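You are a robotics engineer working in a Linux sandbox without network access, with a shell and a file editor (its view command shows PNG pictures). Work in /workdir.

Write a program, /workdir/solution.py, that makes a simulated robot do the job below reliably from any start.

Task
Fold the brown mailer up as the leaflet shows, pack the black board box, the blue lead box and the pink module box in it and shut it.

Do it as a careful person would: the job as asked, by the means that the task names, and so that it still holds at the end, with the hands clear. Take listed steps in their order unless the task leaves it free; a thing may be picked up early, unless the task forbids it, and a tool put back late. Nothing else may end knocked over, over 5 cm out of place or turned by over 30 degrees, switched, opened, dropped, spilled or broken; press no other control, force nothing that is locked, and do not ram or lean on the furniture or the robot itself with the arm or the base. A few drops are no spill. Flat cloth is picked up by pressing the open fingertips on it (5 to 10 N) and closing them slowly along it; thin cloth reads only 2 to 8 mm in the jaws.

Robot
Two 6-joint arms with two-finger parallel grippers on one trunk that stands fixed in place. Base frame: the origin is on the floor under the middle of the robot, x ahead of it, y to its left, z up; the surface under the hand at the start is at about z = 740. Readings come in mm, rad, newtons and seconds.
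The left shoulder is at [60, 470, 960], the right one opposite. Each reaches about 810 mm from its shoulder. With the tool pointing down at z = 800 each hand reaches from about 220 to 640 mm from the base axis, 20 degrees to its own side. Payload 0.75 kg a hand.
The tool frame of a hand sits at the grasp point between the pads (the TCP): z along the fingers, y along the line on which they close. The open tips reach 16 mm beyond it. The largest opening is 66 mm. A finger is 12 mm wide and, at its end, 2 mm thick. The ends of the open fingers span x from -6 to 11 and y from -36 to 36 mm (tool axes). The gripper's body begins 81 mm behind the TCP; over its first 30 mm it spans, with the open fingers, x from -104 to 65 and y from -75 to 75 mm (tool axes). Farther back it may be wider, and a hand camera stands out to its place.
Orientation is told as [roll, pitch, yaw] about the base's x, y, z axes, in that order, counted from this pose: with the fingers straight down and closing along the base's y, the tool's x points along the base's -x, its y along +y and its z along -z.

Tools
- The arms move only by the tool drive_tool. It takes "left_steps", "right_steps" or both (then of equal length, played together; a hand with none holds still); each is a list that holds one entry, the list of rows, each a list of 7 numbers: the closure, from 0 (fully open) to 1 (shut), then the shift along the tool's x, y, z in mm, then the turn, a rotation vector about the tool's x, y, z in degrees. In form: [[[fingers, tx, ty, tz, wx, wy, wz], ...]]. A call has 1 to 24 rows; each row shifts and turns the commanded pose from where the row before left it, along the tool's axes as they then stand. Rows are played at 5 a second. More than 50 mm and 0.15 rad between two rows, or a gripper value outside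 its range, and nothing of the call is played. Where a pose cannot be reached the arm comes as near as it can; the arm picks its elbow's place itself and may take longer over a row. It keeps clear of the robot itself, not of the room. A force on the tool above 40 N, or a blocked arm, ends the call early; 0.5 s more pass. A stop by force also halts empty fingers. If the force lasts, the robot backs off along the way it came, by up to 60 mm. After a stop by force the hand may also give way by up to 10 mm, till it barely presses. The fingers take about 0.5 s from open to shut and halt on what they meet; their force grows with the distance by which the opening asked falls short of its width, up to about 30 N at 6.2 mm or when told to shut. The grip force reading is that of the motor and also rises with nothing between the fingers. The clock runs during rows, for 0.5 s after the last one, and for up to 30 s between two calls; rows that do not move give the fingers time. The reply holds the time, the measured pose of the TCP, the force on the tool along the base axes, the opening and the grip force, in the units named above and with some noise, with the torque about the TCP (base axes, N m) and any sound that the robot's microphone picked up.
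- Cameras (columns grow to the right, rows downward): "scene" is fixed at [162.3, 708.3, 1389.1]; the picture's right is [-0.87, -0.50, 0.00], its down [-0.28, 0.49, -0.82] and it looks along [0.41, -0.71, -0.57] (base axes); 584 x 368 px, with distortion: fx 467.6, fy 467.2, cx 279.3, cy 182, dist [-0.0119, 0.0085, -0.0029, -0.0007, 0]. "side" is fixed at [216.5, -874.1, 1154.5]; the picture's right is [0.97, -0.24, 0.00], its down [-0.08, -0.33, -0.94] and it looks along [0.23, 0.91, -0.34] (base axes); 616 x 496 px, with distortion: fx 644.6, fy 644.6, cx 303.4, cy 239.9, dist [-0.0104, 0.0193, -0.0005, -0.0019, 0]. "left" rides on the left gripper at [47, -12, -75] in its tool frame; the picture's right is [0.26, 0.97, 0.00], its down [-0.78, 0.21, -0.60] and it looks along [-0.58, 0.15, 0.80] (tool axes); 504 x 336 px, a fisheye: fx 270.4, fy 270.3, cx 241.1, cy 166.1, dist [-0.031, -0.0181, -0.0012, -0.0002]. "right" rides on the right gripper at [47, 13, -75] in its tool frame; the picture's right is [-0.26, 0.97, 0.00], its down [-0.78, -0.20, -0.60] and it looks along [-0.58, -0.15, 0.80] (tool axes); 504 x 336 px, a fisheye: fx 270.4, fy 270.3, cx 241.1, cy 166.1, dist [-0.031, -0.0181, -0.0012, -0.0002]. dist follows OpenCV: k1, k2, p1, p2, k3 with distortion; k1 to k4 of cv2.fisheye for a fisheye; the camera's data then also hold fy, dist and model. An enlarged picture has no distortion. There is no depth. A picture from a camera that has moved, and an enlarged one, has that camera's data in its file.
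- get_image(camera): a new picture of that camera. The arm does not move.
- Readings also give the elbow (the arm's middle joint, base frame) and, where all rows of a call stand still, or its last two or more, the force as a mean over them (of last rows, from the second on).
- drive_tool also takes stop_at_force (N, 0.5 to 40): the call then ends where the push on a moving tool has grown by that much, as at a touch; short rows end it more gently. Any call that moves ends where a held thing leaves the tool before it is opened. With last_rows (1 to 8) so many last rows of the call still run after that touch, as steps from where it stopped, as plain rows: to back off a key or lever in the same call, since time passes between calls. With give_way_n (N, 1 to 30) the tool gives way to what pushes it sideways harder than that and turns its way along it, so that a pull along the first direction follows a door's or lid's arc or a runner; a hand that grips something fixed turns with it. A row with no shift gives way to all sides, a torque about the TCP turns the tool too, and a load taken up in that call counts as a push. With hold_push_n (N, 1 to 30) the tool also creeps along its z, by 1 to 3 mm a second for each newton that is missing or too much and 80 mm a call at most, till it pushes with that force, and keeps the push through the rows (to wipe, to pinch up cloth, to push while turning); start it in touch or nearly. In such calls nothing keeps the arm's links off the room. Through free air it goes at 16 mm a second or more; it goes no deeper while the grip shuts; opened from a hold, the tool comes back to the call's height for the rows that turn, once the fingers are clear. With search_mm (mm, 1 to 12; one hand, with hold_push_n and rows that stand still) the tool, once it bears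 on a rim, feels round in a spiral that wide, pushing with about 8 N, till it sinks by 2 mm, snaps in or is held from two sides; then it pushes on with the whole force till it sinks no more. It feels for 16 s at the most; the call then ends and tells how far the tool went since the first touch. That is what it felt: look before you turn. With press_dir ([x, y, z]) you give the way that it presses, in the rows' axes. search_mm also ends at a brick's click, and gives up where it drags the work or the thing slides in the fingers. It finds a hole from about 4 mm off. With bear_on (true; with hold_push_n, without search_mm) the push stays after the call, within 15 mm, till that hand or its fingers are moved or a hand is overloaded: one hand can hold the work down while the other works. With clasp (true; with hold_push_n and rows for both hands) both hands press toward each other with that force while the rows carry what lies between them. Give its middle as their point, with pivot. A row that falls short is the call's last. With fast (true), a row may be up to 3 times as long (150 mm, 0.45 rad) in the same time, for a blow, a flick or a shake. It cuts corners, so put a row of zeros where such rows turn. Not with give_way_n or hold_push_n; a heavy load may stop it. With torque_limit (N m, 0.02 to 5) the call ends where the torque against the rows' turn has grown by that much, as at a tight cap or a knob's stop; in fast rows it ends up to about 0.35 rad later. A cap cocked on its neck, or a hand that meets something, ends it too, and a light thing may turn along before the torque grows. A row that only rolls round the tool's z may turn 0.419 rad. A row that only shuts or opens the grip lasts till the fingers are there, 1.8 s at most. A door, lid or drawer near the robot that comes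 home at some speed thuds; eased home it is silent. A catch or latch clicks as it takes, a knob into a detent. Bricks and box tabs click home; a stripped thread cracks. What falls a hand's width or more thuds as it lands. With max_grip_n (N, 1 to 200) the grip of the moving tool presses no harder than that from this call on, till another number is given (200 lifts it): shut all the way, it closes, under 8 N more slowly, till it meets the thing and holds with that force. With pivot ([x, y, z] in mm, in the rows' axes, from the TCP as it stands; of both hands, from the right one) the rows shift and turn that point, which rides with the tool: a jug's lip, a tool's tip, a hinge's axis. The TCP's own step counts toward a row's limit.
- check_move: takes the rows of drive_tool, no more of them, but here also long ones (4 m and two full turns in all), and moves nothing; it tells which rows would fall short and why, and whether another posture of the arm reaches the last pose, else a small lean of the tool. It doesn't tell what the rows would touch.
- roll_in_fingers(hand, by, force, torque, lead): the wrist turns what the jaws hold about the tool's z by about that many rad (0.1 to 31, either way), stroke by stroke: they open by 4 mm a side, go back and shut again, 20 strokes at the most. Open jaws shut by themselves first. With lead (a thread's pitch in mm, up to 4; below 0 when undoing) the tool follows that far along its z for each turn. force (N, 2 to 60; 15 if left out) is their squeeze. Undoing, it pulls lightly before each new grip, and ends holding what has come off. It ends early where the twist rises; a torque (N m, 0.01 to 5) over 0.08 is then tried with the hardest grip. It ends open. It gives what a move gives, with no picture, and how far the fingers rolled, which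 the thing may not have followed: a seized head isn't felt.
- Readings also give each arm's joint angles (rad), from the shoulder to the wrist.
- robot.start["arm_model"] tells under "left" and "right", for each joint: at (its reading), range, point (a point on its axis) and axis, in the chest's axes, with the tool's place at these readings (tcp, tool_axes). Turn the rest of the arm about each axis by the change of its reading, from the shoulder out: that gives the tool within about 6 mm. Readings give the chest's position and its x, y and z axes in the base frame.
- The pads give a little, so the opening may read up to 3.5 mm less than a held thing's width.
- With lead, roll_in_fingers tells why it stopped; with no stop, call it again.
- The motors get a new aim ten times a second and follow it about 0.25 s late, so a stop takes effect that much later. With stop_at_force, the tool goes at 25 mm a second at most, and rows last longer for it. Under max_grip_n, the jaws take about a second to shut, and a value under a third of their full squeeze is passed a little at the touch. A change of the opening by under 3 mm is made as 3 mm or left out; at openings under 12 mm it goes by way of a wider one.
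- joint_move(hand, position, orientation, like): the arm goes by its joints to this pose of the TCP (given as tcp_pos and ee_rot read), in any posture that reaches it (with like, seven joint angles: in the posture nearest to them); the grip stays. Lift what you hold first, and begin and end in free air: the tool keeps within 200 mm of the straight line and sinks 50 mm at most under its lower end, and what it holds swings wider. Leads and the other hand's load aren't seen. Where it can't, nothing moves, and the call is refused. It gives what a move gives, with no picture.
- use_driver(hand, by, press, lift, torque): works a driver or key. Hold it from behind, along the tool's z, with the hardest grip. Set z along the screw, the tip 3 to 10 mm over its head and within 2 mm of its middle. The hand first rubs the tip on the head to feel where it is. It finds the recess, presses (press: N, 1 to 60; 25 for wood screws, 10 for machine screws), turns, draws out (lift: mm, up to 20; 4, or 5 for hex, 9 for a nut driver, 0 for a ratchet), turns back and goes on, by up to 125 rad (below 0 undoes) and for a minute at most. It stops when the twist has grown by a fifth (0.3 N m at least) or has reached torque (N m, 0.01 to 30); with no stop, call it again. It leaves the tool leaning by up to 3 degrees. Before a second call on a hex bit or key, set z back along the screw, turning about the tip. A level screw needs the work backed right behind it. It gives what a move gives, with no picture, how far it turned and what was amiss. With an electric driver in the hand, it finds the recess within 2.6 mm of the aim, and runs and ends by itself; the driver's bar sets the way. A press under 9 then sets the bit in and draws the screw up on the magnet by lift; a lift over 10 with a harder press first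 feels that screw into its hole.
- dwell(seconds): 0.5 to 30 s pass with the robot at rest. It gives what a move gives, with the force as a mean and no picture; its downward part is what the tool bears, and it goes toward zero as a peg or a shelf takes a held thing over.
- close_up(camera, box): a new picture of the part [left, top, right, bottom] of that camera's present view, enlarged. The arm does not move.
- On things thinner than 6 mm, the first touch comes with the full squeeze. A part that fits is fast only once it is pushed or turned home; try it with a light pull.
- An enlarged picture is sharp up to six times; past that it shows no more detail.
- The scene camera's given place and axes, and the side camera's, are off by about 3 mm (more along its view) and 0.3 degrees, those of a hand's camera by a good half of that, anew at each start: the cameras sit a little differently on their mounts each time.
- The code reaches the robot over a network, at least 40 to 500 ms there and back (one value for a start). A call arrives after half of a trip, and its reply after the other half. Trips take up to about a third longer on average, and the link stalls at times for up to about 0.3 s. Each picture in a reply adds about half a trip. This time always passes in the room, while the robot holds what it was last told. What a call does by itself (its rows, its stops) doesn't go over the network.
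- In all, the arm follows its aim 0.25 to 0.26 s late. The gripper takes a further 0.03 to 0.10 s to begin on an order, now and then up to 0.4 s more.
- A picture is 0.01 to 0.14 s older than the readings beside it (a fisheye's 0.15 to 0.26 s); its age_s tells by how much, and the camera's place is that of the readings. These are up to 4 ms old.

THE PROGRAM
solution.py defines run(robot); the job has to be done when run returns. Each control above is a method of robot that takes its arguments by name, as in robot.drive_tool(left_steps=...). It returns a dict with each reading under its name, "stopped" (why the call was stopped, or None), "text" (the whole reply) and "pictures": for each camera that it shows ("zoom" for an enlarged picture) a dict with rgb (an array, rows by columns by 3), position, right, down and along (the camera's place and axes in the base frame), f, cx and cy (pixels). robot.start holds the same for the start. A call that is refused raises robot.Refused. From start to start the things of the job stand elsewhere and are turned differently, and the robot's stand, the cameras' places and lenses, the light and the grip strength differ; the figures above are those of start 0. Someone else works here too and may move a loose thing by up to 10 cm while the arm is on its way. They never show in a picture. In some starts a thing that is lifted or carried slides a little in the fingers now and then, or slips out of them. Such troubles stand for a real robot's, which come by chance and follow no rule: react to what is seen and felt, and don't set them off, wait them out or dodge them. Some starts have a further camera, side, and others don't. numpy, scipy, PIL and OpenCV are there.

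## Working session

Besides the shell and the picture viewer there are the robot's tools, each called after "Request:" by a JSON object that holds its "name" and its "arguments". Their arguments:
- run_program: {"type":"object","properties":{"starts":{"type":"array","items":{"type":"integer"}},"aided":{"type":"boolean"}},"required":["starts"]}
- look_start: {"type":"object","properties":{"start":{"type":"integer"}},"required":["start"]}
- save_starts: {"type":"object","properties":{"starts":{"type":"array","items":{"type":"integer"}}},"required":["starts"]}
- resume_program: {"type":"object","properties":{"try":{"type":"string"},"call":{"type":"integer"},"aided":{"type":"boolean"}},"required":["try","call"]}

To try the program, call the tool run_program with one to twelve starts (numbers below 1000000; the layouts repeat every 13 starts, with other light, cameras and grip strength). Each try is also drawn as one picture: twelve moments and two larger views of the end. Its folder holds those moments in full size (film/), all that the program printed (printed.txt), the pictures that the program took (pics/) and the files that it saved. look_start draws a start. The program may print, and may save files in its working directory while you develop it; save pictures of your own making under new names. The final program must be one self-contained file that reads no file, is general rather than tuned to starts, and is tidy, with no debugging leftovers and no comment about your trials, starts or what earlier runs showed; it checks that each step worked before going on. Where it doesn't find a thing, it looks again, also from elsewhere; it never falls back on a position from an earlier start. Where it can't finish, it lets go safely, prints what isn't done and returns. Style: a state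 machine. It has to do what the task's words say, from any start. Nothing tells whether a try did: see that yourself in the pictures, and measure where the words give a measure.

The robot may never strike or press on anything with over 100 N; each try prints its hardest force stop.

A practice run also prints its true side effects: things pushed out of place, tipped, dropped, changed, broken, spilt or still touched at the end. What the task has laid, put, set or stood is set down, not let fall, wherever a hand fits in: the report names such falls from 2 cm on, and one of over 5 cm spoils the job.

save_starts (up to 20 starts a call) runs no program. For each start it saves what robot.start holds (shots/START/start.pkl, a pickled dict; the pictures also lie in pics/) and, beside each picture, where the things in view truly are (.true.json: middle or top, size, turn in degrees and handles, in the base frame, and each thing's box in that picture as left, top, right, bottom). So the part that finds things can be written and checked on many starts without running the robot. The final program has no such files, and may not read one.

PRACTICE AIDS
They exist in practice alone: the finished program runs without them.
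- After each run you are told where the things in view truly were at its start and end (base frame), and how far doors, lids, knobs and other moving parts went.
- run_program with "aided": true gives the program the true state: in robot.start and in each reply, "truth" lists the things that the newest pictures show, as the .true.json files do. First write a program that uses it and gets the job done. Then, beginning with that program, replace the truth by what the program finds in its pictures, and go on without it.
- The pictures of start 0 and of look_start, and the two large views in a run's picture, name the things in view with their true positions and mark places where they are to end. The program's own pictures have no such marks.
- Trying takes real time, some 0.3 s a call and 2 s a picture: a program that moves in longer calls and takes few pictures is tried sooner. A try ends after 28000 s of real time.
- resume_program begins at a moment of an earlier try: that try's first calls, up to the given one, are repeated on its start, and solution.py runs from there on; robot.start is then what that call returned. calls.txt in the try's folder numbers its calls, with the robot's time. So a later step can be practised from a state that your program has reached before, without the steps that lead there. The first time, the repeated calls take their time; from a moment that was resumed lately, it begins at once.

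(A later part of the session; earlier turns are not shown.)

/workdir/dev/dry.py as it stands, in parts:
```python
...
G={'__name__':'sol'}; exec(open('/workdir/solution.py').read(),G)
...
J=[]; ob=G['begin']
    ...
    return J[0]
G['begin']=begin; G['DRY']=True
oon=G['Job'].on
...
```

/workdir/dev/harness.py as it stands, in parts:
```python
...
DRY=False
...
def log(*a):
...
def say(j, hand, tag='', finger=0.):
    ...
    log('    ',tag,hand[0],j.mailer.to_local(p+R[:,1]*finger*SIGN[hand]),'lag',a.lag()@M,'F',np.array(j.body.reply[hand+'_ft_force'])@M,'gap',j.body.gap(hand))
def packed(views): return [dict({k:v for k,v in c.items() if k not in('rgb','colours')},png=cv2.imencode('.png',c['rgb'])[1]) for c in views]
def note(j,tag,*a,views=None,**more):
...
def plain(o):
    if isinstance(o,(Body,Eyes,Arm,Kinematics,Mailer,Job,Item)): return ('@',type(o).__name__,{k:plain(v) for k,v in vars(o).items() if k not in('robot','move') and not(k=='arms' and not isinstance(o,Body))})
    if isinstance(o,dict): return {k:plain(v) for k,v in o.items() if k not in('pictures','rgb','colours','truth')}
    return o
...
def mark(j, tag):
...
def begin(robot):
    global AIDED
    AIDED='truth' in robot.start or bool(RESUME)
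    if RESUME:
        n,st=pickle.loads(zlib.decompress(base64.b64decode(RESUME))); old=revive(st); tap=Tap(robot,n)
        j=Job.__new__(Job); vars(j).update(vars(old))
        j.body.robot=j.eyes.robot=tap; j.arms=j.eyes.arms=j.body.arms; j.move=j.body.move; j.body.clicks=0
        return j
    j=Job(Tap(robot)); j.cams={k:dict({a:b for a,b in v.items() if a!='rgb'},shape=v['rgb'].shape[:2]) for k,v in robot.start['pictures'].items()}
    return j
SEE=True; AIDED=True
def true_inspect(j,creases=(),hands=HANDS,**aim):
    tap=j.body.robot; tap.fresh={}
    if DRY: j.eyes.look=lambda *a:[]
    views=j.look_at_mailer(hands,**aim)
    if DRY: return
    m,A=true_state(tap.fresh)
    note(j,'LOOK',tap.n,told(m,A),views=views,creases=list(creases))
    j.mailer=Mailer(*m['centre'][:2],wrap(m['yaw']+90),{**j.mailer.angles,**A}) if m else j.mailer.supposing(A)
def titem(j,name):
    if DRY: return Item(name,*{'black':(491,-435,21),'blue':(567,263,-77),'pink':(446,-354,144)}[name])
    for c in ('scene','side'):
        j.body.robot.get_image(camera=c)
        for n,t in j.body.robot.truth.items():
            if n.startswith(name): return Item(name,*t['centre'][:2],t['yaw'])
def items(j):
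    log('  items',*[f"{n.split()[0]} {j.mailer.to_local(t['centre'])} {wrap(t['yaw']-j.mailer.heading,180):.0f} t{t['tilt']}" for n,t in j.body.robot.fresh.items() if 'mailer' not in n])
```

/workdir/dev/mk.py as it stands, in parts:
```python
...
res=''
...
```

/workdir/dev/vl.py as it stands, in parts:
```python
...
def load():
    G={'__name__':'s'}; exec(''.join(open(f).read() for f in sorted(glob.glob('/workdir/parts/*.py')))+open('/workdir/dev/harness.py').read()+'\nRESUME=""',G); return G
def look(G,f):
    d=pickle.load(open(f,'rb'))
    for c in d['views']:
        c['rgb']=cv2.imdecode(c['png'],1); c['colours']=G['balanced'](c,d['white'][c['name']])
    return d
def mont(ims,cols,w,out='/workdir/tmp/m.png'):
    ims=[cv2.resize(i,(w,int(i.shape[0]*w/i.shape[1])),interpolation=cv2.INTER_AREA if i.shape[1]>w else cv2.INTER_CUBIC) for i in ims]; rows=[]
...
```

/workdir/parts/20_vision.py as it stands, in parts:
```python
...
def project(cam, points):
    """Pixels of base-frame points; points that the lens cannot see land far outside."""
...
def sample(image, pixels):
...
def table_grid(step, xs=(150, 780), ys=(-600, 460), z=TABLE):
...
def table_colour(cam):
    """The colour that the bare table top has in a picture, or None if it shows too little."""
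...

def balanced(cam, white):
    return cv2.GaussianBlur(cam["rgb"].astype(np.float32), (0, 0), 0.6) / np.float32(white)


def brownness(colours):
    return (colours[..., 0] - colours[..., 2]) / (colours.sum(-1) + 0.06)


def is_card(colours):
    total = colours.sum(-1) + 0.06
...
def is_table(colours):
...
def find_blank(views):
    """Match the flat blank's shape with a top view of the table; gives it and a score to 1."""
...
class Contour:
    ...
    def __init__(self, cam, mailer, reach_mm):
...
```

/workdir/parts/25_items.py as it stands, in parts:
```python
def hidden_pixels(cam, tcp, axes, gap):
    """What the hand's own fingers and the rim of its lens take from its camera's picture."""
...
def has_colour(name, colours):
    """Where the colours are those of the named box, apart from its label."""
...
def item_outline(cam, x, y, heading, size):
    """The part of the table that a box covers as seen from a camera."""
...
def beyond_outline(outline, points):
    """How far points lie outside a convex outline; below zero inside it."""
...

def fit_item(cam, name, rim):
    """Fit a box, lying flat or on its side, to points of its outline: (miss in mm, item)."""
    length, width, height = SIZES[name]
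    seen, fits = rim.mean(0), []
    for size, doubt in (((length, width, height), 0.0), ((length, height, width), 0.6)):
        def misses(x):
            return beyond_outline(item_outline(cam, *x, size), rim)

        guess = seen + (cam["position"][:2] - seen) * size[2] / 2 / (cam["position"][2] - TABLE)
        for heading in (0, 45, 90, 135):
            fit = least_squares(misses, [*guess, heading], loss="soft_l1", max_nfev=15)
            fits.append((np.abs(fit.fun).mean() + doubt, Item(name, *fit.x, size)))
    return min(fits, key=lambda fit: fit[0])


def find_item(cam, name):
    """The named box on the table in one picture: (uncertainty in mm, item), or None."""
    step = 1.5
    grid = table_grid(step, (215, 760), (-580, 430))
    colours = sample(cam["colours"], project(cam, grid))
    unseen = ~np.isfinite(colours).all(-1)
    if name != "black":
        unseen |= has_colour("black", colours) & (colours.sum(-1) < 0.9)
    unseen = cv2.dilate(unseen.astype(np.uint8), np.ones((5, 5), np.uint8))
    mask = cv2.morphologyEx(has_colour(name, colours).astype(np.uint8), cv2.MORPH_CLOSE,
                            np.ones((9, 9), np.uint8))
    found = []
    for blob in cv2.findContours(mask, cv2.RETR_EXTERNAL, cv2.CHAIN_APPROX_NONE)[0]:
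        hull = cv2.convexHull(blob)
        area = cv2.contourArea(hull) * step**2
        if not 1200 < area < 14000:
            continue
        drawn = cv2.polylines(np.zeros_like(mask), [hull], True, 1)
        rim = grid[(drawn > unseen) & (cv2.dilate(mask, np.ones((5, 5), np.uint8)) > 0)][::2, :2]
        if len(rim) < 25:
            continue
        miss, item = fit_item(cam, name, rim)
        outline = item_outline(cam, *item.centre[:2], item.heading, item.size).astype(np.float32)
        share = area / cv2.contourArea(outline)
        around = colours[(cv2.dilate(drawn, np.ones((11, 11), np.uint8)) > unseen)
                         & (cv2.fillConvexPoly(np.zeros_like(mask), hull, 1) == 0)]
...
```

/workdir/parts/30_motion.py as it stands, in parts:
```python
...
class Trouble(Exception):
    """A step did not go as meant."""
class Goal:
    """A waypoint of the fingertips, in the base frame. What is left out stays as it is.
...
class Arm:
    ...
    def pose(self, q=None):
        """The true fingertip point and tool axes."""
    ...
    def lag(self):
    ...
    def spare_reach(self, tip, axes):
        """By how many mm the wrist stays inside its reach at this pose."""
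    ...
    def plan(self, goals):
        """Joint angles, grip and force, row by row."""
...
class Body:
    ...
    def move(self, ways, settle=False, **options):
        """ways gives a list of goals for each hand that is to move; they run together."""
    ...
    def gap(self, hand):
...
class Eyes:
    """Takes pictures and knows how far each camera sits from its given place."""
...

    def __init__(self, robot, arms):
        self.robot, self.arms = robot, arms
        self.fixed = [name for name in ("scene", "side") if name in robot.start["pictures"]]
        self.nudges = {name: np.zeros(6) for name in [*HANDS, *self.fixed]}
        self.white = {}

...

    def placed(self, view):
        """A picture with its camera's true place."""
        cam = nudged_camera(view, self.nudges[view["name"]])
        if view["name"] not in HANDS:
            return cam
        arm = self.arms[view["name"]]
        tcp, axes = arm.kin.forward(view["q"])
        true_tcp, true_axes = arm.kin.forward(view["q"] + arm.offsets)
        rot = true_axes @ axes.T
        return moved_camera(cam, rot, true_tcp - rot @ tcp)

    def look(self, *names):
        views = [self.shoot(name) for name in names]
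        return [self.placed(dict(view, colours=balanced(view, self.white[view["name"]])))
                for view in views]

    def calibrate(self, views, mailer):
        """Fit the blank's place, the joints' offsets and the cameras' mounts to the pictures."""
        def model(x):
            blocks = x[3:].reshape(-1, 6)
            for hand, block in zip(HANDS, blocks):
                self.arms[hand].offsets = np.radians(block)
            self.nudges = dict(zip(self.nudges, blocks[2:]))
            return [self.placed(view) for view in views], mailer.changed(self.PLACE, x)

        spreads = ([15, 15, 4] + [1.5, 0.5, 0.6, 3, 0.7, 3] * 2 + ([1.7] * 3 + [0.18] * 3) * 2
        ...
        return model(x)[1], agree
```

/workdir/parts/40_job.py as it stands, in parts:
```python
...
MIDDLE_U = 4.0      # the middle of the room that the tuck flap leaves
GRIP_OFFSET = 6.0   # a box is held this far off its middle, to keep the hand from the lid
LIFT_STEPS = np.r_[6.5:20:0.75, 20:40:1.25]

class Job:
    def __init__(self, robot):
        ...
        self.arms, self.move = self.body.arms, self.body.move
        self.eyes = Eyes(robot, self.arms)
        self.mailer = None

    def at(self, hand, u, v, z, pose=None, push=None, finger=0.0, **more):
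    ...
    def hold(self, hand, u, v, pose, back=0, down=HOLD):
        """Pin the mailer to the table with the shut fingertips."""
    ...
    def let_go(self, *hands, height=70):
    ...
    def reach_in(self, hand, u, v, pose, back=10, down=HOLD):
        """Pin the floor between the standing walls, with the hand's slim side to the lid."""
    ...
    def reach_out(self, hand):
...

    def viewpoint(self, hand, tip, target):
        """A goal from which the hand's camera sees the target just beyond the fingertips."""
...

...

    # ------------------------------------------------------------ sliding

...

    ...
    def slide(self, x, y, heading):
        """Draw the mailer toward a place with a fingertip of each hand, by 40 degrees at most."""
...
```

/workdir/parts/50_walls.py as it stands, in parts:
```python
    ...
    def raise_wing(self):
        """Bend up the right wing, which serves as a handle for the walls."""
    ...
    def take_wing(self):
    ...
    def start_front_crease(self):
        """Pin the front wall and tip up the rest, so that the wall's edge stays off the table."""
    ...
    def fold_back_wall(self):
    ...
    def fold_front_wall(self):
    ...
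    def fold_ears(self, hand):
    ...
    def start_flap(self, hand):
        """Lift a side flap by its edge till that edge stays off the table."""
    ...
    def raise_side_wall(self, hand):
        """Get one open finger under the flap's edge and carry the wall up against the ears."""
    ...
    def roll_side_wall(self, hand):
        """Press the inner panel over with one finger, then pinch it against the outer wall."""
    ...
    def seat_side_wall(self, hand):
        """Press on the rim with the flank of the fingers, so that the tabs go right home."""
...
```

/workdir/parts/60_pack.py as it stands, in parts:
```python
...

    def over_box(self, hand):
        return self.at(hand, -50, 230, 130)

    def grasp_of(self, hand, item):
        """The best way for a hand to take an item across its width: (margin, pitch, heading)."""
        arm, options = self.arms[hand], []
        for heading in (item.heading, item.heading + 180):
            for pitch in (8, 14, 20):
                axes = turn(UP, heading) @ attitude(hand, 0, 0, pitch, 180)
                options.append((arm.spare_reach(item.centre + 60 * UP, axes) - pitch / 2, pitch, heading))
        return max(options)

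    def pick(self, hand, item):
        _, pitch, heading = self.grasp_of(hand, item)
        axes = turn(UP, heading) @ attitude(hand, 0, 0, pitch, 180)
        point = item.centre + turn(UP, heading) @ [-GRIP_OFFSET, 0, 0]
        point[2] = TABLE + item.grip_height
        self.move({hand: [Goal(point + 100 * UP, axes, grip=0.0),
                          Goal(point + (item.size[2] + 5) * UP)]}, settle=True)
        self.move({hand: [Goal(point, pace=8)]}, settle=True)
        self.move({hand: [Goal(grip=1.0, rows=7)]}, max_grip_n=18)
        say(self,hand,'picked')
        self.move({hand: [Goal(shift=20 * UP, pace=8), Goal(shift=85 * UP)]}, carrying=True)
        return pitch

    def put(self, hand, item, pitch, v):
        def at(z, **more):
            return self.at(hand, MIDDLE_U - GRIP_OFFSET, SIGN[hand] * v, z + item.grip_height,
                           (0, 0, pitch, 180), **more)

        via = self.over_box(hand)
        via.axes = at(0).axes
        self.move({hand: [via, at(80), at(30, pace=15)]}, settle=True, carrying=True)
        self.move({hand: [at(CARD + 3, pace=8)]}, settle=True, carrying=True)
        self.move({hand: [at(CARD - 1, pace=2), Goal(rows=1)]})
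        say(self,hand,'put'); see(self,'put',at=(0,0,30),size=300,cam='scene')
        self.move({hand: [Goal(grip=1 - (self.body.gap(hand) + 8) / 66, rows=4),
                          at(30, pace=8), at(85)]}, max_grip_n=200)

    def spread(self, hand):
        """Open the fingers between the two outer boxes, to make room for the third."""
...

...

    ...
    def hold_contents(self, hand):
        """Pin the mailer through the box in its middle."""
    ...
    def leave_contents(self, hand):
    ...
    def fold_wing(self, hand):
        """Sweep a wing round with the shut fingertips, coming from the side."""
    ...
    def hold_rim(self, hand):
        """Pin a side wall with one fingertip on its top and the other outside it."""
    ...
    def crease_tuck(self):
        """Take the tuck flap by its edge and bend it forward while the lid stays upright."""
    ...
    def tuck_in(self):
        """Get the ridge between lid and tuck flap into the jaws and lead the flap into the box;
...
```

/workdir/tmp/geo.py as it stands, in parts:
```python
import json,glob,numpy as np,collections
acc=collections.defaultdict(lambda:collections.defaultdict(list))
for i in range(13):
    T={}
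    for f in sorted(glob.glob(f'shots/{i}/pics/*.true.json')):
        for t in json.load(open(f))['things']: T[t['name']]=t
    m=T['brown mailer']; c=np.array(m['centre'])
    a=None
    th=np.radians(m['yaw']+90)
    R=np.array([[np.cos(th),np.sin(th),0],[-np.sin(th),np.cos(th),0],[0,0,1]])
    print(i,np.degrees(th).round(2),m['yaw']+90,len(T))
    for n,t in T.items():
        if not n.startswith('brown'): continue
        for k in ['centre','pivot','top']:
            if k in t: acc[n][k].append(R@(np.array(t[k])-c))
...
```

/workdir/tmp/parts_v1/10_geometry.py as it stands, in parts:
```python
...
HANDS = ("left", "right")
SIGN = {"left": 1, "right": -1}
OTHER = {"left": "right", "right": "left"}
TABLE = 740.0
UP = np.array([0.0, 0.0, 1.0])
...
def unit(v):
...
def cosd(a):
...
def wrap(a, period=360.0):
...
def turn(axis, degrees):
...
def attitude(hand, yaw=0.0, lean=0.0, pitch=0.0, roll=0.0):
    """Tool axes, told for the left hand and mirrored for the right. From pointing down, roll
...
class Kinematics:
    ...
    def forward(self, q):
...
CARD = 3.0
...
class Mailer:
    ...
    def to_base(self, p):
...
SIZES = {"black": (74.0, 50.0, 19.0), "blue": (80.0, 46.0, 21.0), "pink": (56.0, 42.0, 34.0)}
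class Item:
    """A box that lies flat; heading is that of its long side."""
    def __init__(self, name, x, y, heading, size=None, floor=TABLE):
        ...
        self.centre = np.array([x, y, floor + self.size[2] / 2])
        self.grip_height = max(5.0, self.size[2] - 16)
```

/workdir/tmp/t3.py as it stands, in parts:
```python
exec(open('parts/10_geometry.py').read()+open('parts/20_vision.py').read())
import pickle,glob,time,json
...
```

```bash
cd /workdir; cp -r parts tmp/parts_v2; python3 - <<'E'
def sub(p,a,b,new):
    s=open(p).read(); i=s.index(a); k=s.index(b,i) if b else len(s); open(p,'w').write(s[:i]+new+s[k:])
sub('parts/25_items.py','def fit_item',None,'''def fit_item(cam, name, rim):
    """Fit a box, lying flat or on its side, to points of its outline: (miss in mm, item)."""
    length, width, height = SIZES[name]
    seen, fits = rim.mean(0), []
    for size, doubt in (((length, width, height), 0.0), ((length, height, width), 1.0)):
        def misses(x):
            return beyond_outline(item_outline(cam, *x, size), rim)

        guess = seen + (cam["position"][:2] - seen) * size[2] / 2 / (cam["position"][2] - TABLE)
        for heading in (0, 60, 120):
            fit = least_squares(misses, [*guess, heading], loss="soft_l1", max_nfev=15)
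            fits.append((np.abs(fit.fun).mean() + doubt, Item(name, *fit.x, size)))
    return min(fits, key=lambda fit: fit[0])


def grown(mask, cells):
    return cv2.dilate(mask.astype(np.uint8), np.ones((2 * cells + 1,) * 2, np.uint8)) > 0


def sightings(cam, name):
    """What in a picture may be the named box on the table, as (doubt, item)."""
    step = 1.5
    grid = table_grid(step, (200, 770), (-590, 440))
    colours = sample(cam["colours"], project(cam, grid))
    unseen = ~np.isfinite(colours).all(-1)
    if name != "black":
        unseen |= has_colour("black", colours) & (colours.sum(-1) < 0.9)
    mask = ~grown(~grown(has_colour(name, colours), 3), 3)
    usable, clear = grown(mask, 2) & ~grown(unseen, 2), ~grown(unseen, 2)
    for blob in cv2.findContours(mask.astype(np.uint8), cv2.RETR_EXTERNAL, cv2.CHAIN_APPROX_NONE)[0]:
        hull = cv2.convexHull(blob)
        area = cv2.contourArea(hull) * step**2
        if not 1200 < area < 14000:
            continue
        inside = cv2.fillConvexPoly(np.zeros(mask.shape, np.uint8), hull, 1) > 0
        rim = grid[inside & grown(~inside, 1) & usable][::3, :2]
        around = colours[grown(inside, 5) & ~inside & clear]
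        if min(len(rim), len(around)) < 20:
            continue
        miss, item = fit_item(cam, name, rim)
        outline = item_outline(cam, *item.centre[:2], item.heading, item.size)
        label = (colours[inside & ~grown(~inside, 4)].mean(-1) > 0.6).sum() * step**2
        yield (miss + 5 * abs(1 - area / cv2.contourArea(outline.astype(np.float32)))
               + 4 * (~is_table(around) & ~is_card(around)).mean()
               + 0.4 * np.linalg.norm(item.centre - cam["position"]) / cam["f"]
               + 2.5 * (name == "black" and label < 300)), item


def find_item(views, name):
    """The likeliest sighting of a box in these pictures, or None."""
    doubt, item = min((seen for cam in views for seen in sightings(cam, name)),
                      key=lambda seen: seen[0], default=(np.inf, None))
    log('   find',name,f'{doubt:.1f}',item and (item.centre,round(item.heading),item.size[2]))
    return item if doubt < 5.5 else None
''')
sub('parts/30_motion.py','    def __init__(self, robot, arms):','    def placed','''    def __init__(self, robot, body):
        self.robot, self.body, self.arms = robot, body, body.arms
        self.fixed = {name: dict(view, rgb=None, shape=view["rgb"].shape[1::-1])
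                      for name, view in robot.start["pictures"].items() if name in ("scene", "side")}
        self.nudges = {name: np.zeros(6) for name in [*HANDS, *self.fixed]}
        self.white = {}

    def shoot(self, name, middle=None):
        """A picture. That of a fixed camera is enlarged round the middle, if one is given."""
        if name in self.fixed and middle is not None:
            whole = self.fixed[name]
            reach = 290 * whole["f"] / np.linalg.norm(middle - whole["position"]) * np.array([1, 0.75])
            box = np.clip(project(whole, middle) + [-reach, reach], 0, whole["shape"]).astype(int)
            if (box[1] - box[0]).min() > 40:
                reply = self.robot.close_up(camera=name, box=box.ravel().tolist())
                return dict(reply["pictures"]["zoom"], name=name)
        view = dict(self.robot.get_image(camera=name)["pictures"][name], name=name)
        if name in HANDS:
            arm = self.arms[name]
            view.update(q=arm.q, hidden=hidden_pixels(view, *arm.kin.forward(arm.q), self.body.gap(name)))
        return view

    def learn_colours(self, views):
        for name in {view["name"] for view in views}:
            found = [table_colour(view) for view in views if view["name"] == name]
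            found = [colour for colour in found if colour is not None]
            self.white[name] = np.median(found, 0) if found else np.full(3, 180.0)
        for view in views:
            view["colours"] = balanced(view, self.white[view["name"]])

''')
sub('parts/30_motion.py','    def look(self','    def calibrate','''    def look(self, *names, middle=None):
        views = [self.shoot(name, middle) for name in names]
        return [self.placed(dict(view, colours=balanced(view, self.white[view["name"]])))
                for view in views]

''')
sub('parts/20_vision.py','def balanced','def brownness','''def balanced(cam, white):
    """A picture's colours with the table as white, and NaN for what is hidden."""
    colours = cv2.GaussianBlur(cam["rgb"].astype(np.float32), (0, 0), 0.6) / np.float32(white)
    if "hidden" in cam:
        colours[cam["hidden"]] = np.nan
    return colours


''')
s=open('parts/40_job.py').read().replace('Eyes(robot, self.arms)','Eyes(robot, self.body)').replace('        self.mailer = None\n','        self.mailer, self.items, self.bare = None, {}, False\n'); open('parts/40_job.py','w').write(s)
sub('parts/40_job.py','    def viewpoint','    # ------------------------------------------------------------ sliding','''    def viewpoint(self, hand, eye, target):
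        """The goal that puts a hand's camera at eye, with the target just off the fingertips."""
        x, y, z = np.subtract(target, eye)
        lean = np.degrees(np.arctan2(-SIGN[hand] * y, -z))
        axes = attitude(hand, 0, lean, np.degrees(np.arctan2(x, np.hypot(y, z))) - 19)
        return Goal(eye + axes @ [-47, 0, 91], axes, grip=0.0, force=np.zeros(3))

    def look_at_mailer(self, hands=HANDS, target=(20, 0, 30), eyes=OVERVIEW):
        """Pictures from these hands, each from several places, and from the fixed cameras."""
        origin = np.clip(self.mailer.origin, [340, -70, TABLE], [420, 30, TABLE])
        views = []
        for eye in eyes:
            self.move({hand: [self.viewpoint(hand, origin + np.multiply(eye, [1, SIGN[hand], 1]),
                                             self.mailer.to_base(np.multiply(target, [1, SIGN[hand], 1]))),
                              Goal(rows=2)] for hand in hands})
            views += self.eyes.look(*hands)
        return views + self.eyes.look(*self.eyes.fixed, middle=self.mailer.to_base([30, 0, 60]))

    def inspect(self, creases=(), hands=HANDS, **aim):
        """Measure where the mailer lies and how far these creases are folded."""
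        self.mailer = track(self.look_at_mailer(hands, **aim), self.mailer, creases)

    def survey(self):
        """Find the blank, and learn from it where the hands and cameras truly are."""
        views = [self.eyes.shoot(name) for name in self.eyes.nudges]
        self.eyes.learn_colours(views)
        blank, score = find_blank(views)
        x, y = np.clip([blank.x, blank.y], [330, -70], [380, 30])
        views = []
        for dx, dy, z, *pose in ((-30, 150, 160, 30, 30, -15), (0, 140, 120, 0, 20, 0),
                                 (-40, 150, 170, -25, 0, -8), (20, 150, 110, -55, 0, 15),
                                 (50, 190, 140, -85, 0, 0), (-50, 175, 165, -72, 0, 5),
                                 (-40, 170, 190, 0, 35, 0)):
            self.move({hand: [Goal(np.array([x + dx, y + s * dy, TABLE + z]),
                                   attitude(hand, *pose), grip=0.0), Goal(rows=2)]
                       for hand, s in SIGN.items()})
            views += [self.eyes.shoot(hand) for hand in HANDS]
        views += [self.eyes.shoot(name, blank.to_base([70, 0, 0])) for name in self.eyes.fixed]
        self.eyes.learn_colours(views)
        blank, score = find_blank(views)
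        self.mailer, agree = self.eyes.calibrate(views, blank)
        note(self, 'survey', score, agree, [np.degrees(a.offsets) for a in self.arms.values()], views=views)

    def find_items(self, names):
        """Look over the table, from one place after another, till these boxes are found."""
        missing = set(names)
        for eye, target in TABLE_VIEWS:
            self.move({hand: [self.viewpoint(hand, np.multiply(eye, [1, s, 1]),
                                             np.multiply(target, [1, s, 1])), Goal(rows=2)]
                       for hand, s in SIGN.items()})
            views = self.eyes.look(*HANDS, *self.eyes.fixed)
            note(self,'table',views=views)
            for cam in views:
                self.bare = self.bare | is_table(sample(cam["colours"], project(cam, TABLE_MAP)))
            for name in sorted(missing):
                self.items[name] = find_item(views, name)
            missing = {name for name in missing if not self.items[name]}
            if not missing:
                return
        raise Trouble(f"the {min(missing)} box is not to be seen")

''')
s=open('parts/40_job.py').read().replace('LIFT_STEPS =','''OVERVIEW = ((-30, 260, 250), (-160, 160, 280))      # places of a hand's camera, from the mailer
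TABLE_VIEWS = [((260, 300, 1060), (440, 340, TABLE)), ((360, 260, 1060), (600, 240, TABLE)),
               ((290, 400, 1040), (360, 420, TABLE)), ((330, 170, 1070), (420, 40, TABLE)),
               ((420, 380, 1040), (600, 380, TABLE)), ((420, 170, 1090), (620, 60, TABLE))]
TABLE_MAP = table_grid(10)
WORK_AREA = np.array([[200, -365], [565, 275]])     # the low hands sweep over this while folding
LIFT_STEPS =''',1); open('parts/40_job.py','w').write(s)
sub('parts/60_pack.py','    def over_box','    def spread','''    def over_box(self, hand):
        return self.at(hand, -50, 230, 130)

    def grasp_of(self, item):
        """The best way to take a box across its width: (margin of reach, pitch, heading)."""
        arm, options = self.arms[item.hand], []
        for heading in (item.heading, item.heading + 180):
            for pitch in (8, 14, 20):
                axes = turn(UP, heading) @ attitude(item.hand, 0, 0, pitch, 180)
                motor = item.centre + axes @ [-104, 0, -97]
                margin = min(arm.spare_reach(item.centre + 60 * UP, axes), motor[0] - 170, 60)
                options.append((margin - pitch / 2 + cosd(heading), pitch, heading))
        return max(options)

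    def at_item(self, item, height, **more):
        """The goal of the grasp, with the fingertips this high over the table."""
        _, pitch, heading = self.grasp_of(item)
        point = item.centre + turn(UP, heading) @ [-GRIP_OFFSET, 0, 0]
        return Goal(np.array([*point[:2], TABLE + height]),
                    turn(UP, heading) @ attitude(item.hand, 0, 0, pitch, 180), **more)

    def draw_nearer(self, item):
        """Slide a far box toward the shoulder with the shut fingertips on its top."""
        hand = item.hand
        way = unit((self.arms[hand].kin.points[0] - item.centre) * [1, 1, 0])
        axes = turn(np.cross(way, UP), -32) @ attitude(hand, 0, 0, 0, 180)
        top = item.centre + item.size[2] / 2 * UP + 5 * way
        self.move({hand: [Goal(top + 80 * UP + 60 * way, axes, grip=1.0), Goal(top + 14 * UP)]},
                  settle=True)
        self.move({hand: [Goal(top + UP, pace=5), Goal(force=-4 * UP, rows=2),
                          Goal(shift=90 * way, force=way - 4 * UP, pace=10)]})
        self.let_go(hand)
        item.centre += 90 * way

    def close_in(self, name):
        """Bring the open hand just over a box, looking anew on the way; gives the box."""
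        item, height = self.items[name], 110
        for _ in range(7):
            if self.grasp_of(item)[0] < 0:
                self.draw_nearer(item)
            hand = item.hand
            self.move({hand: [self.at_item(item, height, grip=0.0), Goal(rows=1)]}, settle=True)
            views = self.eyes.look(hand); note(self,'hover',name,height,titem(self,name,0),views=views)
            seen = find_item(views, name)
            shift = np.linalg.norm(seen.centre - item.centre) if seen else np.inf
            if seen and height < 110 and shift < 8 and abs(wrap(seen.heading - item.heading, 180)) < 12:
                return seen
            height = seen.size[2] + 14 if shift < 25 else 110
            if height == 110:
                self.move({hand: [Goal(shift=(TABLE + 110 - self.arms[hand].pose()[0][2]) * UP)]})
            if not seen:
                self.find_items([name])
            item = self.items[name] = seen or self.items[name]
        raise Trouble(f"the {name} box does not stay in sight")

    def lower(self, hand, goals, **options):
        """Go down by stages; if something is in the way, come up again."""
        for goal in goals:
            self.move({hand: [goal, Goal(rows=1)]}, **options)
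            say(self,hand,'lower')
            if self.arms[hand].lag()[2] > 4.5:
                self.move({hand: [Goal(shift=30 * UP, pace=10)]}, **options)
                raise Trouble("something is in the way of the hand")
            self.move({hand: [Goal()]}, settle=True, **options)

    def pick(self, name, height):
        """Take a box and lift it this far; gives it."""
        item = self.close_in(name)
        hand = item.hand
        self.move({hand: [self.at_item(item, item.size[2] + 6)]}, settle=True)
        self.lower(hand, [self.at_item(item, z, pace=6) for z in (item.size[2] - 8, item.grip_height)])
        self.move({hand: [Goal(grip=1.0, rows=7)]}, max_grip_n=18)
        say(self,hand,'picked')
        self.check_grip(item)
        self.move({hand: [Goal(shift=12 * UP, pace=6), Goal(shift=(height - 12) * UP)]}, carrying=True)
        self.check_grip(item)
        return item

    def check_grip(self, item):
        if abs(self.body.gap(item.hand) - item.size[1] + 1) > 4.5:
            raise Trouble(f"the {item.name} box is not in the fingers")

    def release(self, hand, room):
        self.move({hand: [Goal(grip=max(0, 1 - (self.body.gap(hand) + room) / 66), rows=4),
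                          Goal(shift=30 * UP, pace=8), Goal(shift=55 * UP)]}, max_grip_n=200)

    def in_the_way(self):
        """The boxes that lie where the hands or the mailer will pass, the outermost first."""
        found = [item for item in self.items.values()
                 if ((item.corners().max(0) > WORK_AREA[0]) & (item.corners().min(0) < WORK_AREA[1])).all()]
        return sorted(found, key=lambda item: -abs(item.centre[1]))

    def parking_for(self, item):
        """The nearest bare place beside the work area, and whether the way to it is free."""
        others = np.array([other.centre for other in self.items.values() if other.name != item.name])
        edge, options = WORK_AREA[int(item.hand == "left"), 1], []
        for x in range(310, 560, 15):
            for beyond in (50, 65):
                place = np.array([x, edge + SIGN[item.hand] * beyond, item.centre[2]])
                under = (np.abs(TABLE_MAP - place)[..., :2] < [55, 45]).all(-1)
                room = np.linalg.norm(others - place, axis=1).min()
                way = np.linalg.norm(np.linspace(item.centre, place, 12)[:, None] - others, axis=2).min()
                cost = (np.linalg.norm(place - item.centre) + 900 * (1 - self.bare[under].mean())
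                        + 10 * max(0, 120 - room) + 150 * (way < 95))
                options.append((cost, tuple(place), way >= 95))
        return min(options)[1:]

    def park(self, name):
        """Set a box aside, with its long side ahead."""
        item = self.pick(name, 12)
        (x, y, _), free = self.parking_for(item)
        hand, pitch = item.hand, self.grasp_of(item)[1]

        def at(z, **more):
            return Goal(np.array([x - GRIP_OFFSET, y, TABLE + item.grip_height + z]),
                        attitude(hand, 0, 0, pitch, 180), **more)

        height = 14 if free else 44
        self.move({hand: [Goal(shift=(height - 12) * UP), at(height, pace=20)]}, carrying=True)
        self.move({hand: [at(4, pace=8)]}, settle=True, carrying=True)
        self.check_grip(item)
        self.move({hand: [at(-1, pace=2), Goal(rows=1)]})
        self.release(hand, 16)
        self.items[name] = Item(name, x, y, 0, item.size)

    def put(self, item, v):
        """Set the box that is held on the mailer's floor."""
        hand, pitch = item.hand, self.grasp_of(item)[1]

        def at(z, **more):
            return self.at(hand, MIDDLE_U - GRIP_OFFSET, SIGN[hand] * v, z + item.grip_height,
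                           (0, 0, pitch, 180), **more)

        via = self.at(hand, -30, 190, 80 + item.grip_height, (0, 0, pitch, 180))
        self.move({hand: [via, at(80)]}, carrying=True)
        self.move({hand: [at(68, pace=8)]}, settle=True, carrying=True)
        self.check_grip(item)
        self.lower(hand, [at(z, pace=8) for z in (52, 30, 14, CARD + 3)], carrying=True)
        self.move({hand: [at(CARD - 1, pace=2), Goal(rows=1)]})
        say(self,hand,'put')
        self.release(hand, 8)

''')
sub('parts/10_geometry.py','        self.grip_height',None,'''        self.grip_height = max(5.0, self.size[2] - 16)
        self.hand = "left" if y > 0 else "right"

    def corners(self):
        spans = np.array([(a, b, 0) for a in (-0.5, 0.5) for b in (-0.5, 0.5)]) * self.size
        return (self.centre + spans @ turn(UP, self.heading).T)[:, :2]
''')
s=open('dev/harness.py').read()
s=s.replace("k not in('robot','move') and not(k=='arms' and not isinstance(o,Body))","k not in('robot','move') and not(k in('arms','body') and isinstance(o,Eyes)) and not(k=='arms' and isinstance(o,Job))")
s=s.replace("j.move=j.body.move;","j.move=j.body.move; j.eyes.body=j.body;")
s=s.replace("if k not in('rgb','colours')},png=","if k not in('rgb','colours','hidden')},**({'hid':np.packbits(c['hidden'])} if 'hidden' in c else {}),png=")
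s=s.replace("j.eyes.look=lambda *a:[]","j.eyes.look=lambda *a,**k:[]")
a=s.index('def titem'); b=s.index('def items')
s=s[:a]+'''def titem(j,name,_=0):
    for n,t in j.body.robot.truth.items():
        if n.startswith(name): return 'true',t['centre'],t['yaw'],t['tilt']
'''+s[b:]
open('dev/harness.py','w').write(s)
s=open('dev/vl.py').read().replace("c['rgb']=cv2.imdecode(c['png'],1);","c['rgb']=cv2.imdecode(c['png'],1)\n        if 'hid' in c: c['hidden']=np.unpackbits(c['hid']).reshape(c['rgb'].shape[:2])>0\n       ")
open('dev/vl.py','w').write(s)
E
cat > tmp/e.py <<'E'
Job.inspect=true_inspect
class Stop(Exception): pass
LAY=None
def seq(j):
    L,R='left','right'; A=lambda n:j.mailer.angles[n]
    def need(ok,what):
        if not ok and not DRY: raise Stop(what)
    def centre(x,y):
        for k in range(6):
            if abs(j.mailer.x-x)<9 and abs(j.mailer.y-y)<12 and abs(wrap(j.mailer.heading))<3.5: return
            j.slide(x,y,0); j.inspect()
        need(False,'centre')
    def again(f,name):
        for k in range(3):
            try: return f()
            except Trouble as e:
                if DRY: raise
                log('TROUBLE',name,e); print('trouble',name,str(e)[:120])
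                j.move({h:[Goal(grip=0.,rows=3),Goal(shift=60*UP)] for h in [j.items[name].hand]},max_grip_n=200); j.find_items([name]); items(j)
        raise Stop(name)
    if not DRY: j.survey()
    j.find_items(SIZES); items(j); mark(j,'0')
    while j.in_the_way(): n=j.in_the_way()[0].name; again(lambda:j.park(n),n)
    j.inspect(); items(j); mark(j,'a'); centre(340,-20); items(j); mark(j,'b')
    j.raise_wing(); j.inspect(['right wing']); need(A('right wing')>25,'wing'); mark(j,'c')
    j.hold(L,-74,60,(-20,15,2)); j.take_wing(); say(j,R,'wing'); j.start_front_crease(); j.inspect(['front'],[L],target=(-60,0,10)); need(A('front')>10,'fcrease'); mark(j,'d')
    j.fold_back_wall(); j.inspect(['back','lid','front','left back ear','right back ear','right wing']); need(A('back')>83,'back'); mark(j,'e')
    centre(398,-20); mark(j,'g')
    j.fold_front_wall(); j.inspect(['back','front','left front ear','right front ear']); need(A('front')>84,'front'); mark(j,'h')
    for h in (R,L):
        j.fold_ears(h); j.inspect([h+' front ear',h+' back ear']); need(min(A(h+' front ear'),A(h+' back ear'))>70,'ears'); mark(j,'i'+h[0])
    for h,v in ((R,45),(L,41)):
        C=[h+' outer',h+' rim',h+' inner']; aim=dict(target=(0,150,30),eyes=((-40,330,230),(-180,220,200)))
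        j.reach_in(OTHER[h],-2,v,(0,19,9,190)); j.start_flap(h); j.inspect(C,[h],**aim); need(A(C[1])+A(C[2])>8,'flap'); mark(j,'k'+h[0])
        j.raise_side_wall(h); j.inspect(C,[h],**aim); need(A(C[0])>30,'raise'); mark(j,'l'+h[0])
        j.roll_side_wall(h); j.seat_side_wall(h); log('clicks',j.body.clicks); n=j.body.clicks; j.reach_out(OTHER[h]); j.inspect(C); need(n>=2,'click'); mark(j,'n'+h[0])
    items(j)
    for name,v in (('black',-40),('blue',42),('pink',1.5)):
        again(lambda:j.put(j.pick(name,80),v),name); h=j.items[name].hand
        if not DRY: vs=j.eyes.look(h); note(j,'inbox',name,titem(j,name),views=vs); find_item(vs,name)
        if name=='blue': j.spread(h)
        j.move({h:[j.over_box(h)]}); j.inspect(); items(j); mark(j,'p'+name)
    mark(j,'r'); aim=dict(target=(30,0,110),eyes=((-30,290,260),(-170,190,290)))
    for h in (R,L):
        j.hold_contents(OTHER[h]); j.fold_wing(h); j.leave_contents(OTHER[h]); j.inspect([h+' wing','lid'],**aim); need(80<A(h+' wing')<104,'wings')
    mark(j,'s'); j.hold_rim(L); j.crease_tuck(); j.inspect(['lid','tuck'],[R],**aim); mark(j,'t'); j.tuck_in(); j.inspect(['lid','tuck']); items(j)
    need(A('lid')>87,'lid')
def run(robot):
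    global SEE; SEE=False
    j=begin(robot); t=time.time()
    try: seq(j); print('ALL DONE')
    except (Stop,Trouble) as e:
        print('STOP',repr(e)[:200],[f.name for f in traceback.extract_tb(e.__traceback__)][2:]); log('STOP',repr(e))
        if DRY: raise
    log('real',time.time()-t)
E
python3 - <<'E'
s=open('/workdir/dev/dry.py').read()
s=s.replace("G['begin']=begin;","""import json,glob
LAY=int(sys.argv[sys.argv.index('-l')+1]) if '-l' in sys.argv else 5
def fi(s,names):
    for f in glob.glob(f'/workdir/shots/{LAY}/pics/*.true.json'):
        d=json.load(open(f))
        for t in (d if isinstance(d,list) else d['things']):
            if t['name'].split()[0] in names: n=t['name'].split()[0]; s.items[n]=G['Item'](n,*t['centre'][:2],t['yaw'])
    s.eyes.look=lambda *a,**k:[]
    try: ofi(s,['none'])
    except G['Trouble'] as e:
        if 'reach' in str(e): raise
    s.items.pop('none'); s.bare=np.ones(G['TABLE_MAP'].shape[:2],bool)
ofi=G['Job'].find_items; G['Job'].find_items=fi; G['find_item']=lambda v,n:J[0].items.get(n); G['Job'].check_grip=lambda s,i:0; G['titem']=lambda *a:0
G['begin']=begin;""")
open('/workdir/dev/dry.py','w').write(s)
E
python3 dev/mk.py < tmp/e.py; python3 dev/dry.py -b > tmp/dry.txt 2>&1; grep -v "fold_\|side_wall\|start_flap\|tuck\|follow\|hold\|reach_\|crease\|meet_edge\|wing" tmp/dry.txt | sort | uniq -c | cut -c1-200 | head -40
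```

```text
      1 <lambda>:39>put:1385 lBODY-lid[0-2/3 3]
      2 <lambda>:39>put:1385 rBODY-lid[0-2/3 3]
      1 ALL DONE
      1 dry ok
      1 put:1384>lower:1305 lBODY-lid[0-1/2 3]
      1 put:1384>lower:1305 lBODY-lid[0-2/3 2]
      1 put:1384>lower:1305 rBODY-lid[0-1/2 2]
      1 put:1384>lower:1305 rBODY-lid[0-1/2 3]
      2 put:1384>lower:1305 rBODY-lid[0-2/3 2]
      1 put:1384>lower:1310 lBODY-lid[0-0/1 2]
      2 put:1384>lower:1310 lBODY-lid[0-0/1 3]
      4 put:1384>lower:1310 rBODY-lid[0-0/1 2]
      2 put:1384>lower:1310 rBODY-lid[0-0/1 3]
      1 seq:41>spread:1395 lBODY-lid[0-2/3 5]
      1 seq:45>leave_contents:1409 rBODY-RW[0-2/42 5]
      1 true_inspect:1574>look_at_mailer:913 jump 17
      1 true_inspect:1574>look_at_mailer:913 jump 179 lim 2
      1 true_inspect:1574>look_at_mailer:913 jump 19
     12 true_inspect:1574>look_at_mailer:913 jump 21
      3 true_inspect:1574>look_at_mailer:913 jump 24
      3 true_inspect:1574>look_at_mailer:913 jump 26
      2 true_inspect:1574>look_at_mailer:913 jump 39
      2 true_inspect:1574>look_at_mailer:913 jump 44
      1 true_inspect:1574>look_at_mailer:913 q5 4 jump 84
```

```bash
cd /workdir; cat > tmp/vp.py <<'E'
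import sys; sys.path.insert(0,'/workdir/dev'); from vl import *
G=load(); st=pickle.load(open('/workdir/shots/5/start.pkl','rb')); a=G['Arm'](st,'left')
print(np.degrees(a.kin.limits).round().tolist())
def t(eye,tg,o=(400,-20,740)):
    g=G['Job'].viewpoint(None,'left',np.add(o,eye),np.add(o,tg))
    try: q=a.plan([g])[-1][0]
    except Exception as e: q=np.zeros(6)
    z=g.axes[:,2]; print(eye,tg,'tip',(g.point-o).round(),'lean %.0f pitch %.0f'%(np.degrees(np.arctan2(-z[1],-z[2])),np.degrees(np.arcsin(z[0]))),np.degrees(q).round())
for e in ((-30,260,250),(-160,160,280)): t(e,(20,0,30)); t(e,(20,0,30),(340,-20,740))
for e in ((-40,330,230),(-180,220,200),(-150,200,230)): t(e,(0,150,30))
for e in ((-30,290,260),(-170,190,290),(-130,170,330),(-40,250,320)): t(e,(30,0,110))
for e,g in G['TABLE_VIEWS']: t(e,g,(0,0,0))
E
python3 tmp/vp.py
```

```text
[[-175.0, 175.0], [-104.0, 70.0], [2.0, 178.0], [-175.0, 175.0], [-105.0, 126.0], [-175.0, 175.0]]
(-30, 260, 250) (20, 0, 30) tip [ -1. 185. 187.] lean 50 pitch -11 [ 21.  19. 104.  58.  65. -14.]
(-30, 260, 250) (20, 0, 30) tip [ -1. 185. 187.] lean 50 pitch -11 [ 24.  10. 117.  61.  60. -17.]
(-160, 160, 280) (20, 0, 30) tip [-95. 117. 213.] lean 33 pitch 12 [ 52.  -1. 116.  17.  32.  44.]
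(-160, 160, 280) (20, 0, 30) tip [-95. 117. 213.] lean 33 pitch 12 [ 62.  -6. 123.   8.  29.  60.]
(-40, 330, 230) (0, 150, 30) tip [-10. 264. 157.] lean 42 pitch -11 [ 13.  15. 111.  48.  66. -17.]
(-180, 220, 200) (0, 150, 30) tip [-99. 196. 143.] lean 22 pitch 25 [ 56.  -3. 135. -31.  18.  87.]
(-150, 200, 230) (0, 150, 30) tip [-78. 182. 159.] lean 14 pitch 17 [ 52.   2. 120.  -9.  37.  60.]
(-30, 290, 260) (30, 0, 110) tip [  3. 204. 215.] lean 63 pitch -9 [ 14.  17. 109.  70.  71. -27.]
(-170, 190, 290) (30, 0, 110) tip [-97. 138. 241.] lean 47 pitch 18 [ 49. -10. 129.  44.  18.  20.]
(-130, 170, 330) (30, 0, 110) tip [-67. 121. 266.] lean 38 pitch 11 [ 46.  -2. 109.  26.  40.  34.]
(-40, 250, 320) (30, 0, 110) tip [ -4. 177. 258.] lean 50 pitch -7 [ 22.  10. 101.  55.  67.  -3.]
(260, 300, 1060) (440, 340, 740.0) tip [322. 310. 979.] lean -7 pitch 10 [ 40. -11. 116. -12.  72.  42.]
(360, 260, 1060) (600, 240, 740.0) tip [433. 255. 988.] lean 4 pitch 18 [ 33.   3. 100.  -8.  61.  37.]
(290, 400, 1040) (360, 420, 740.0) tip [327. 406. 945.] lean -4 pitch -6 [ 15.  -8. 118.  -2.  76.  16.]
(330, 170, 1070) (420, 40, 740.0) tip [369. 135. 982.] lean 22 pitch -5 [38. 12. 89. 21. 70. 31.]
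(420, 380, 1040) (600, 380, 740.0) tip [485. 380. 961.] lean -0 pitch 12 [13.  8. 97. -3. 64. 14.]
(420, 170, 1090) (620, 60, 740.0) tip [ 482.  145. 1012.] lean 17 pitch 10 [34. 22. 69.  9. 72. 34.]
```

```bash
cd /workdir; python3 - <<'E'
def rep(p,*pairs):
    s=open(p).read()
    for a,b in pairs:
        assert a in s,a; s=s.replace(a,b)
    open(p,'w').write(s)
rep('parts/40_job.py',('WORK_AREA = np.array([[200, -365], [565, 275]])     # the low hands sweep over this while folding','WORK_AREA = {"right": -365, "left": 275}     # the hands sweep low between these y'))
rep('parts/60_pack.py',('for pitch in (8, 14, 20):','for pitch in (16, 22):'),
('''        way = unit((self.arms[hand].kin.points[0] - item.centre) * [1, 1, 0])
        axes = turn(np.cross(way, UP), -32) @ attitude(hand, 0, 0, 0, 180)
        top = item.centre + item.size[2] / 2 * UP + 5 * way
        self.move({hand: [Goal(top + 80 * UP + 60 * way, axes, grip=1.0), Goal(top + 14 * UP)]},
''','''        inward = unit((self.arms[hand].kin.points[0] - item.centre) * [1, 1, 0])
        axes = turn(np.cross(inward, UP), -36) @ attitude(hand, 0, 0, 0, 180)
        way = unit(inward + [0, 0.6 * SIGN[hand], 0])
        top = item.centre + item.size[2] / 2 * UP + 5 * way
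        self.move({hand: [Goal(top + 80 * UP + 60 * inward, axes, grip=1.0), Goal(top + 14 * UP)]},
'''),
('''                 if ((item.corners().max(0) > WORK_AREA[0]) & (item.corners().min(0) < WORK_AREA[1])).all()]
''','''                 if (SIGN[item.hand] * (item.corners()[:, 1] - WORK_AREA[item.hand])).min() < 0]
'''),
('''        edge, options = WORK_AREA[int(item.hand == "left"), 1], []
''','''        edge, options = WORK_AREA[item.hand], []
'''))
rep('tmp/e.py',('((-40,330,230),(-180,220,200))','((-40,330,230),(-150,200,230))'),('((-30,290,260),(-170,190,290))','((-40,250,320),(-130,170,330))'))
E
sed -i "s/^    j.inspect(); items(j); mark(j,'a');/    if DRY and '-p' in __import__('sys').argv: return\n&/" tmp/e.py
python3 dev/mk.py < tmp/e.py; (python3 dev/dry.py -b > tmp/dry.txt 2>&1 &  for l in 0 1 2 3 4 6 7 8 9 10 11 12; do echo "L$l $(python3 dev/dry.py -b -p -l $l -m 400,0,0 2>&1 | grep -v 'ALL DONE' | tr '\n' ';' | cut -c1-330)"; done; wait); grep -v "fold_\|side_wall\|start_flap\|tuck\|follow\|hold\|reach_\|crease\|meet_edge\|wing" tmp/dry.txt | sort | uniq -c | cut -c1-200 | head -40
```

```text
L0 park:1370>release:1331 lim 7;STOP Trouble('the place [ 581. -303.  775.] is out of reach') ['again', '<lambda>', 'park', 'pick', 'close_in', 'draw_nearer', 'move', 'plan', 'leg'];DRY FAIL Trouble('the place [ 581. -303.  775.] is out of reach') [('run', 52), ('seq', 23), ('again', 15), ('<lambda>', 23), ('park', 1357), ('pick', 
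L1 park:1370>release:1331 lim 8;pick:1315>close_in:1289 lim 7;pick:1315>close_in:1289 lim 7;park:1357>pick:1317 lim 8;dry ok;
L2 <lambda>:23>park:1366 lim 6;<lambda>:23>park:1367 lim 6;<lambda>:23>park:1369 lim 6;park:1370>release:1331 lim 5;dry ok;
L3 <lambda>:23>park:1366 q5 8;<lambda>:23>park:1367 q5 6;<lambda>:23>park:1369 q5 5;park:1370>release:1331 q5 5;park:1370>release:1331 lim 7;dry ok;
L4 <lambda>:23>park:1366 lim 6;<lambda>:23>park:1367 lim 6;<lambda>:23>park:1369 lim 6;park:1370>release:1331 lim 5;dry ok;
L6 <lambda>:23>park:1366 lim 7;<lambda>:23>park:1367 lim 7;<lambda>:23>park:1369 lim 8;park:1370>release:1331 lim 6;close_in:1287>draw_nearer:1275 lim 7;close_in:1287>draw_nearer:1277 q5 13 lim 6;draw_nearer:1279>let_go:860 q5 13 lim 6;pick:1315>close_in:1289 lim 6;pick:1315>close_in:1289 lim 6;park:1357>pick:1317 lim 7;pick:1318>l
L7 close_in:1287>draw_nearer:1277 q5 11 lim 4;draw_nearer:1279>let_go:860 q5 11 lim 4;STOP Trouble('the place [ 604. -241.  850.] is out of reach') ['again', '<lambda>', 'park', 'pick', 'close_in', 'move', 'plan', 'leg'];DRY FAIL Trouble('the place [ 604. -241.  850.] is out of reach') [('run', 52), ('seq', 23), ('again', 15), ('<l
L8 <lambda>:23>park:1366 lim 7;<lambda>:23>park:1367 lim 7;<lambda>:23>park:1369 lim 7;park:1370>release:1331 lim 5;<lambda>:23>park:1366 q5 8 jump 16;<lambda>:23>park:1367 q5 6;<lambda>:23>park:1369 q5 5;park:1370>release:1331 q5 5;dry ok;
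L9 <lambda>:23>park:1367 q5 14;<lambda>:23>park:1369 q5 14;park:1370>release:1331 q5 14;pick:1315>close_in:1289 jump 14;park:1370>release:1331 lim 7;dry ok;
L10 <lambda>:23>park:1367 q5 14;<lambda>:23>park:1369 q5 14;park:1370>release:1331 q5 14;<lambda>:23>park:1369 q5 15;park:1370>release:1331 q5 15;STOP Trouble('the place [ 573. -279.  760.] is out of reach') ['again', '<lambda>', 'park', 'pick', 'close_in', 'draw_nearer', 'move', 'plan', 'leg'];DRY FAIL Trouble('the place [ 573. -27
L11 STOP Trouble('the place [ 481. -370.  850.] is out of reach') ['again', '<lambda>', 'park', 'pick', 'close_in', 'move', 'plan', 'leg'];DRY FAIL Trouble('the place [ 481. -370.  850.] is out of reach') [('run', 52), ('seq', 23), ('again', 15), ('<lambda>', 23), ('park', 1357), ('pick', 1315), ('close_in', 1289), ('plan', 633), ('
L12 pick:1318>lower:1306 plate 10;pick:1318>lower:1311 plate 10;park:1357>pick:1319 plate 10;<lambda>:23>park:1366 jump 14;<lambda>:23>park:1367 q5 13;<lambda>:23>park:1369 q5 12;park:1370>release:1331 q5 12;dry ok;
      1 <lambda>:23>park:1366 q5 13
      1 <lambda>:23>park:1367 q5 10
      1 <lambda>:23>park:1369 q5 9
      1 <lambda>:40>pick:1317 q5 14
      1 <lambda>:40>pick:1319 q5 9
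      1 <lambda>:40>pick:1322 q5 11
      1 ALL DONE
      1 dry ok
      1 park:1370>release:1331 q5 9
      1 pick:1318>lower:1306 q5 11
      1 pick:1318>lower:1306 q5 9
      1 pick:1318>lower:1311 q5 11
      1 pick:1318>lower:1311 q5 9
      1 seq:42>spread:1396 lBODY-lid[0-2/3 5]
      1 seq:46>leave_contents:1410 rBODY-RW[0-2/42 5]
      2 true_inspect:1575>look_at_mailer:913 jump 107 lim 2
      2 true_inspect:1575>look_at_mailer:913 jump 14
      3 true_inspect:1575>look_at_mailer:913 jump 17
      1 true_inspect:1575>look_at_mailer:913 jump 179 lim 2
      2 true_inspect:1575>look_at_mailer:913 jump 18
      1 true_inspect:1575>look_at_mailer:913 jump 181 lim 2
     10 true_inspect:1575>look_at_mailer:913 jump 21
      1 true_inspect:1575>look_at_mailer:913 jump 24
      3 true_inspect:1575>look_at_mailer:913 jump 26
      1 true_inspect:1575>look_at_mailer:913 q5 13 jump 19
```

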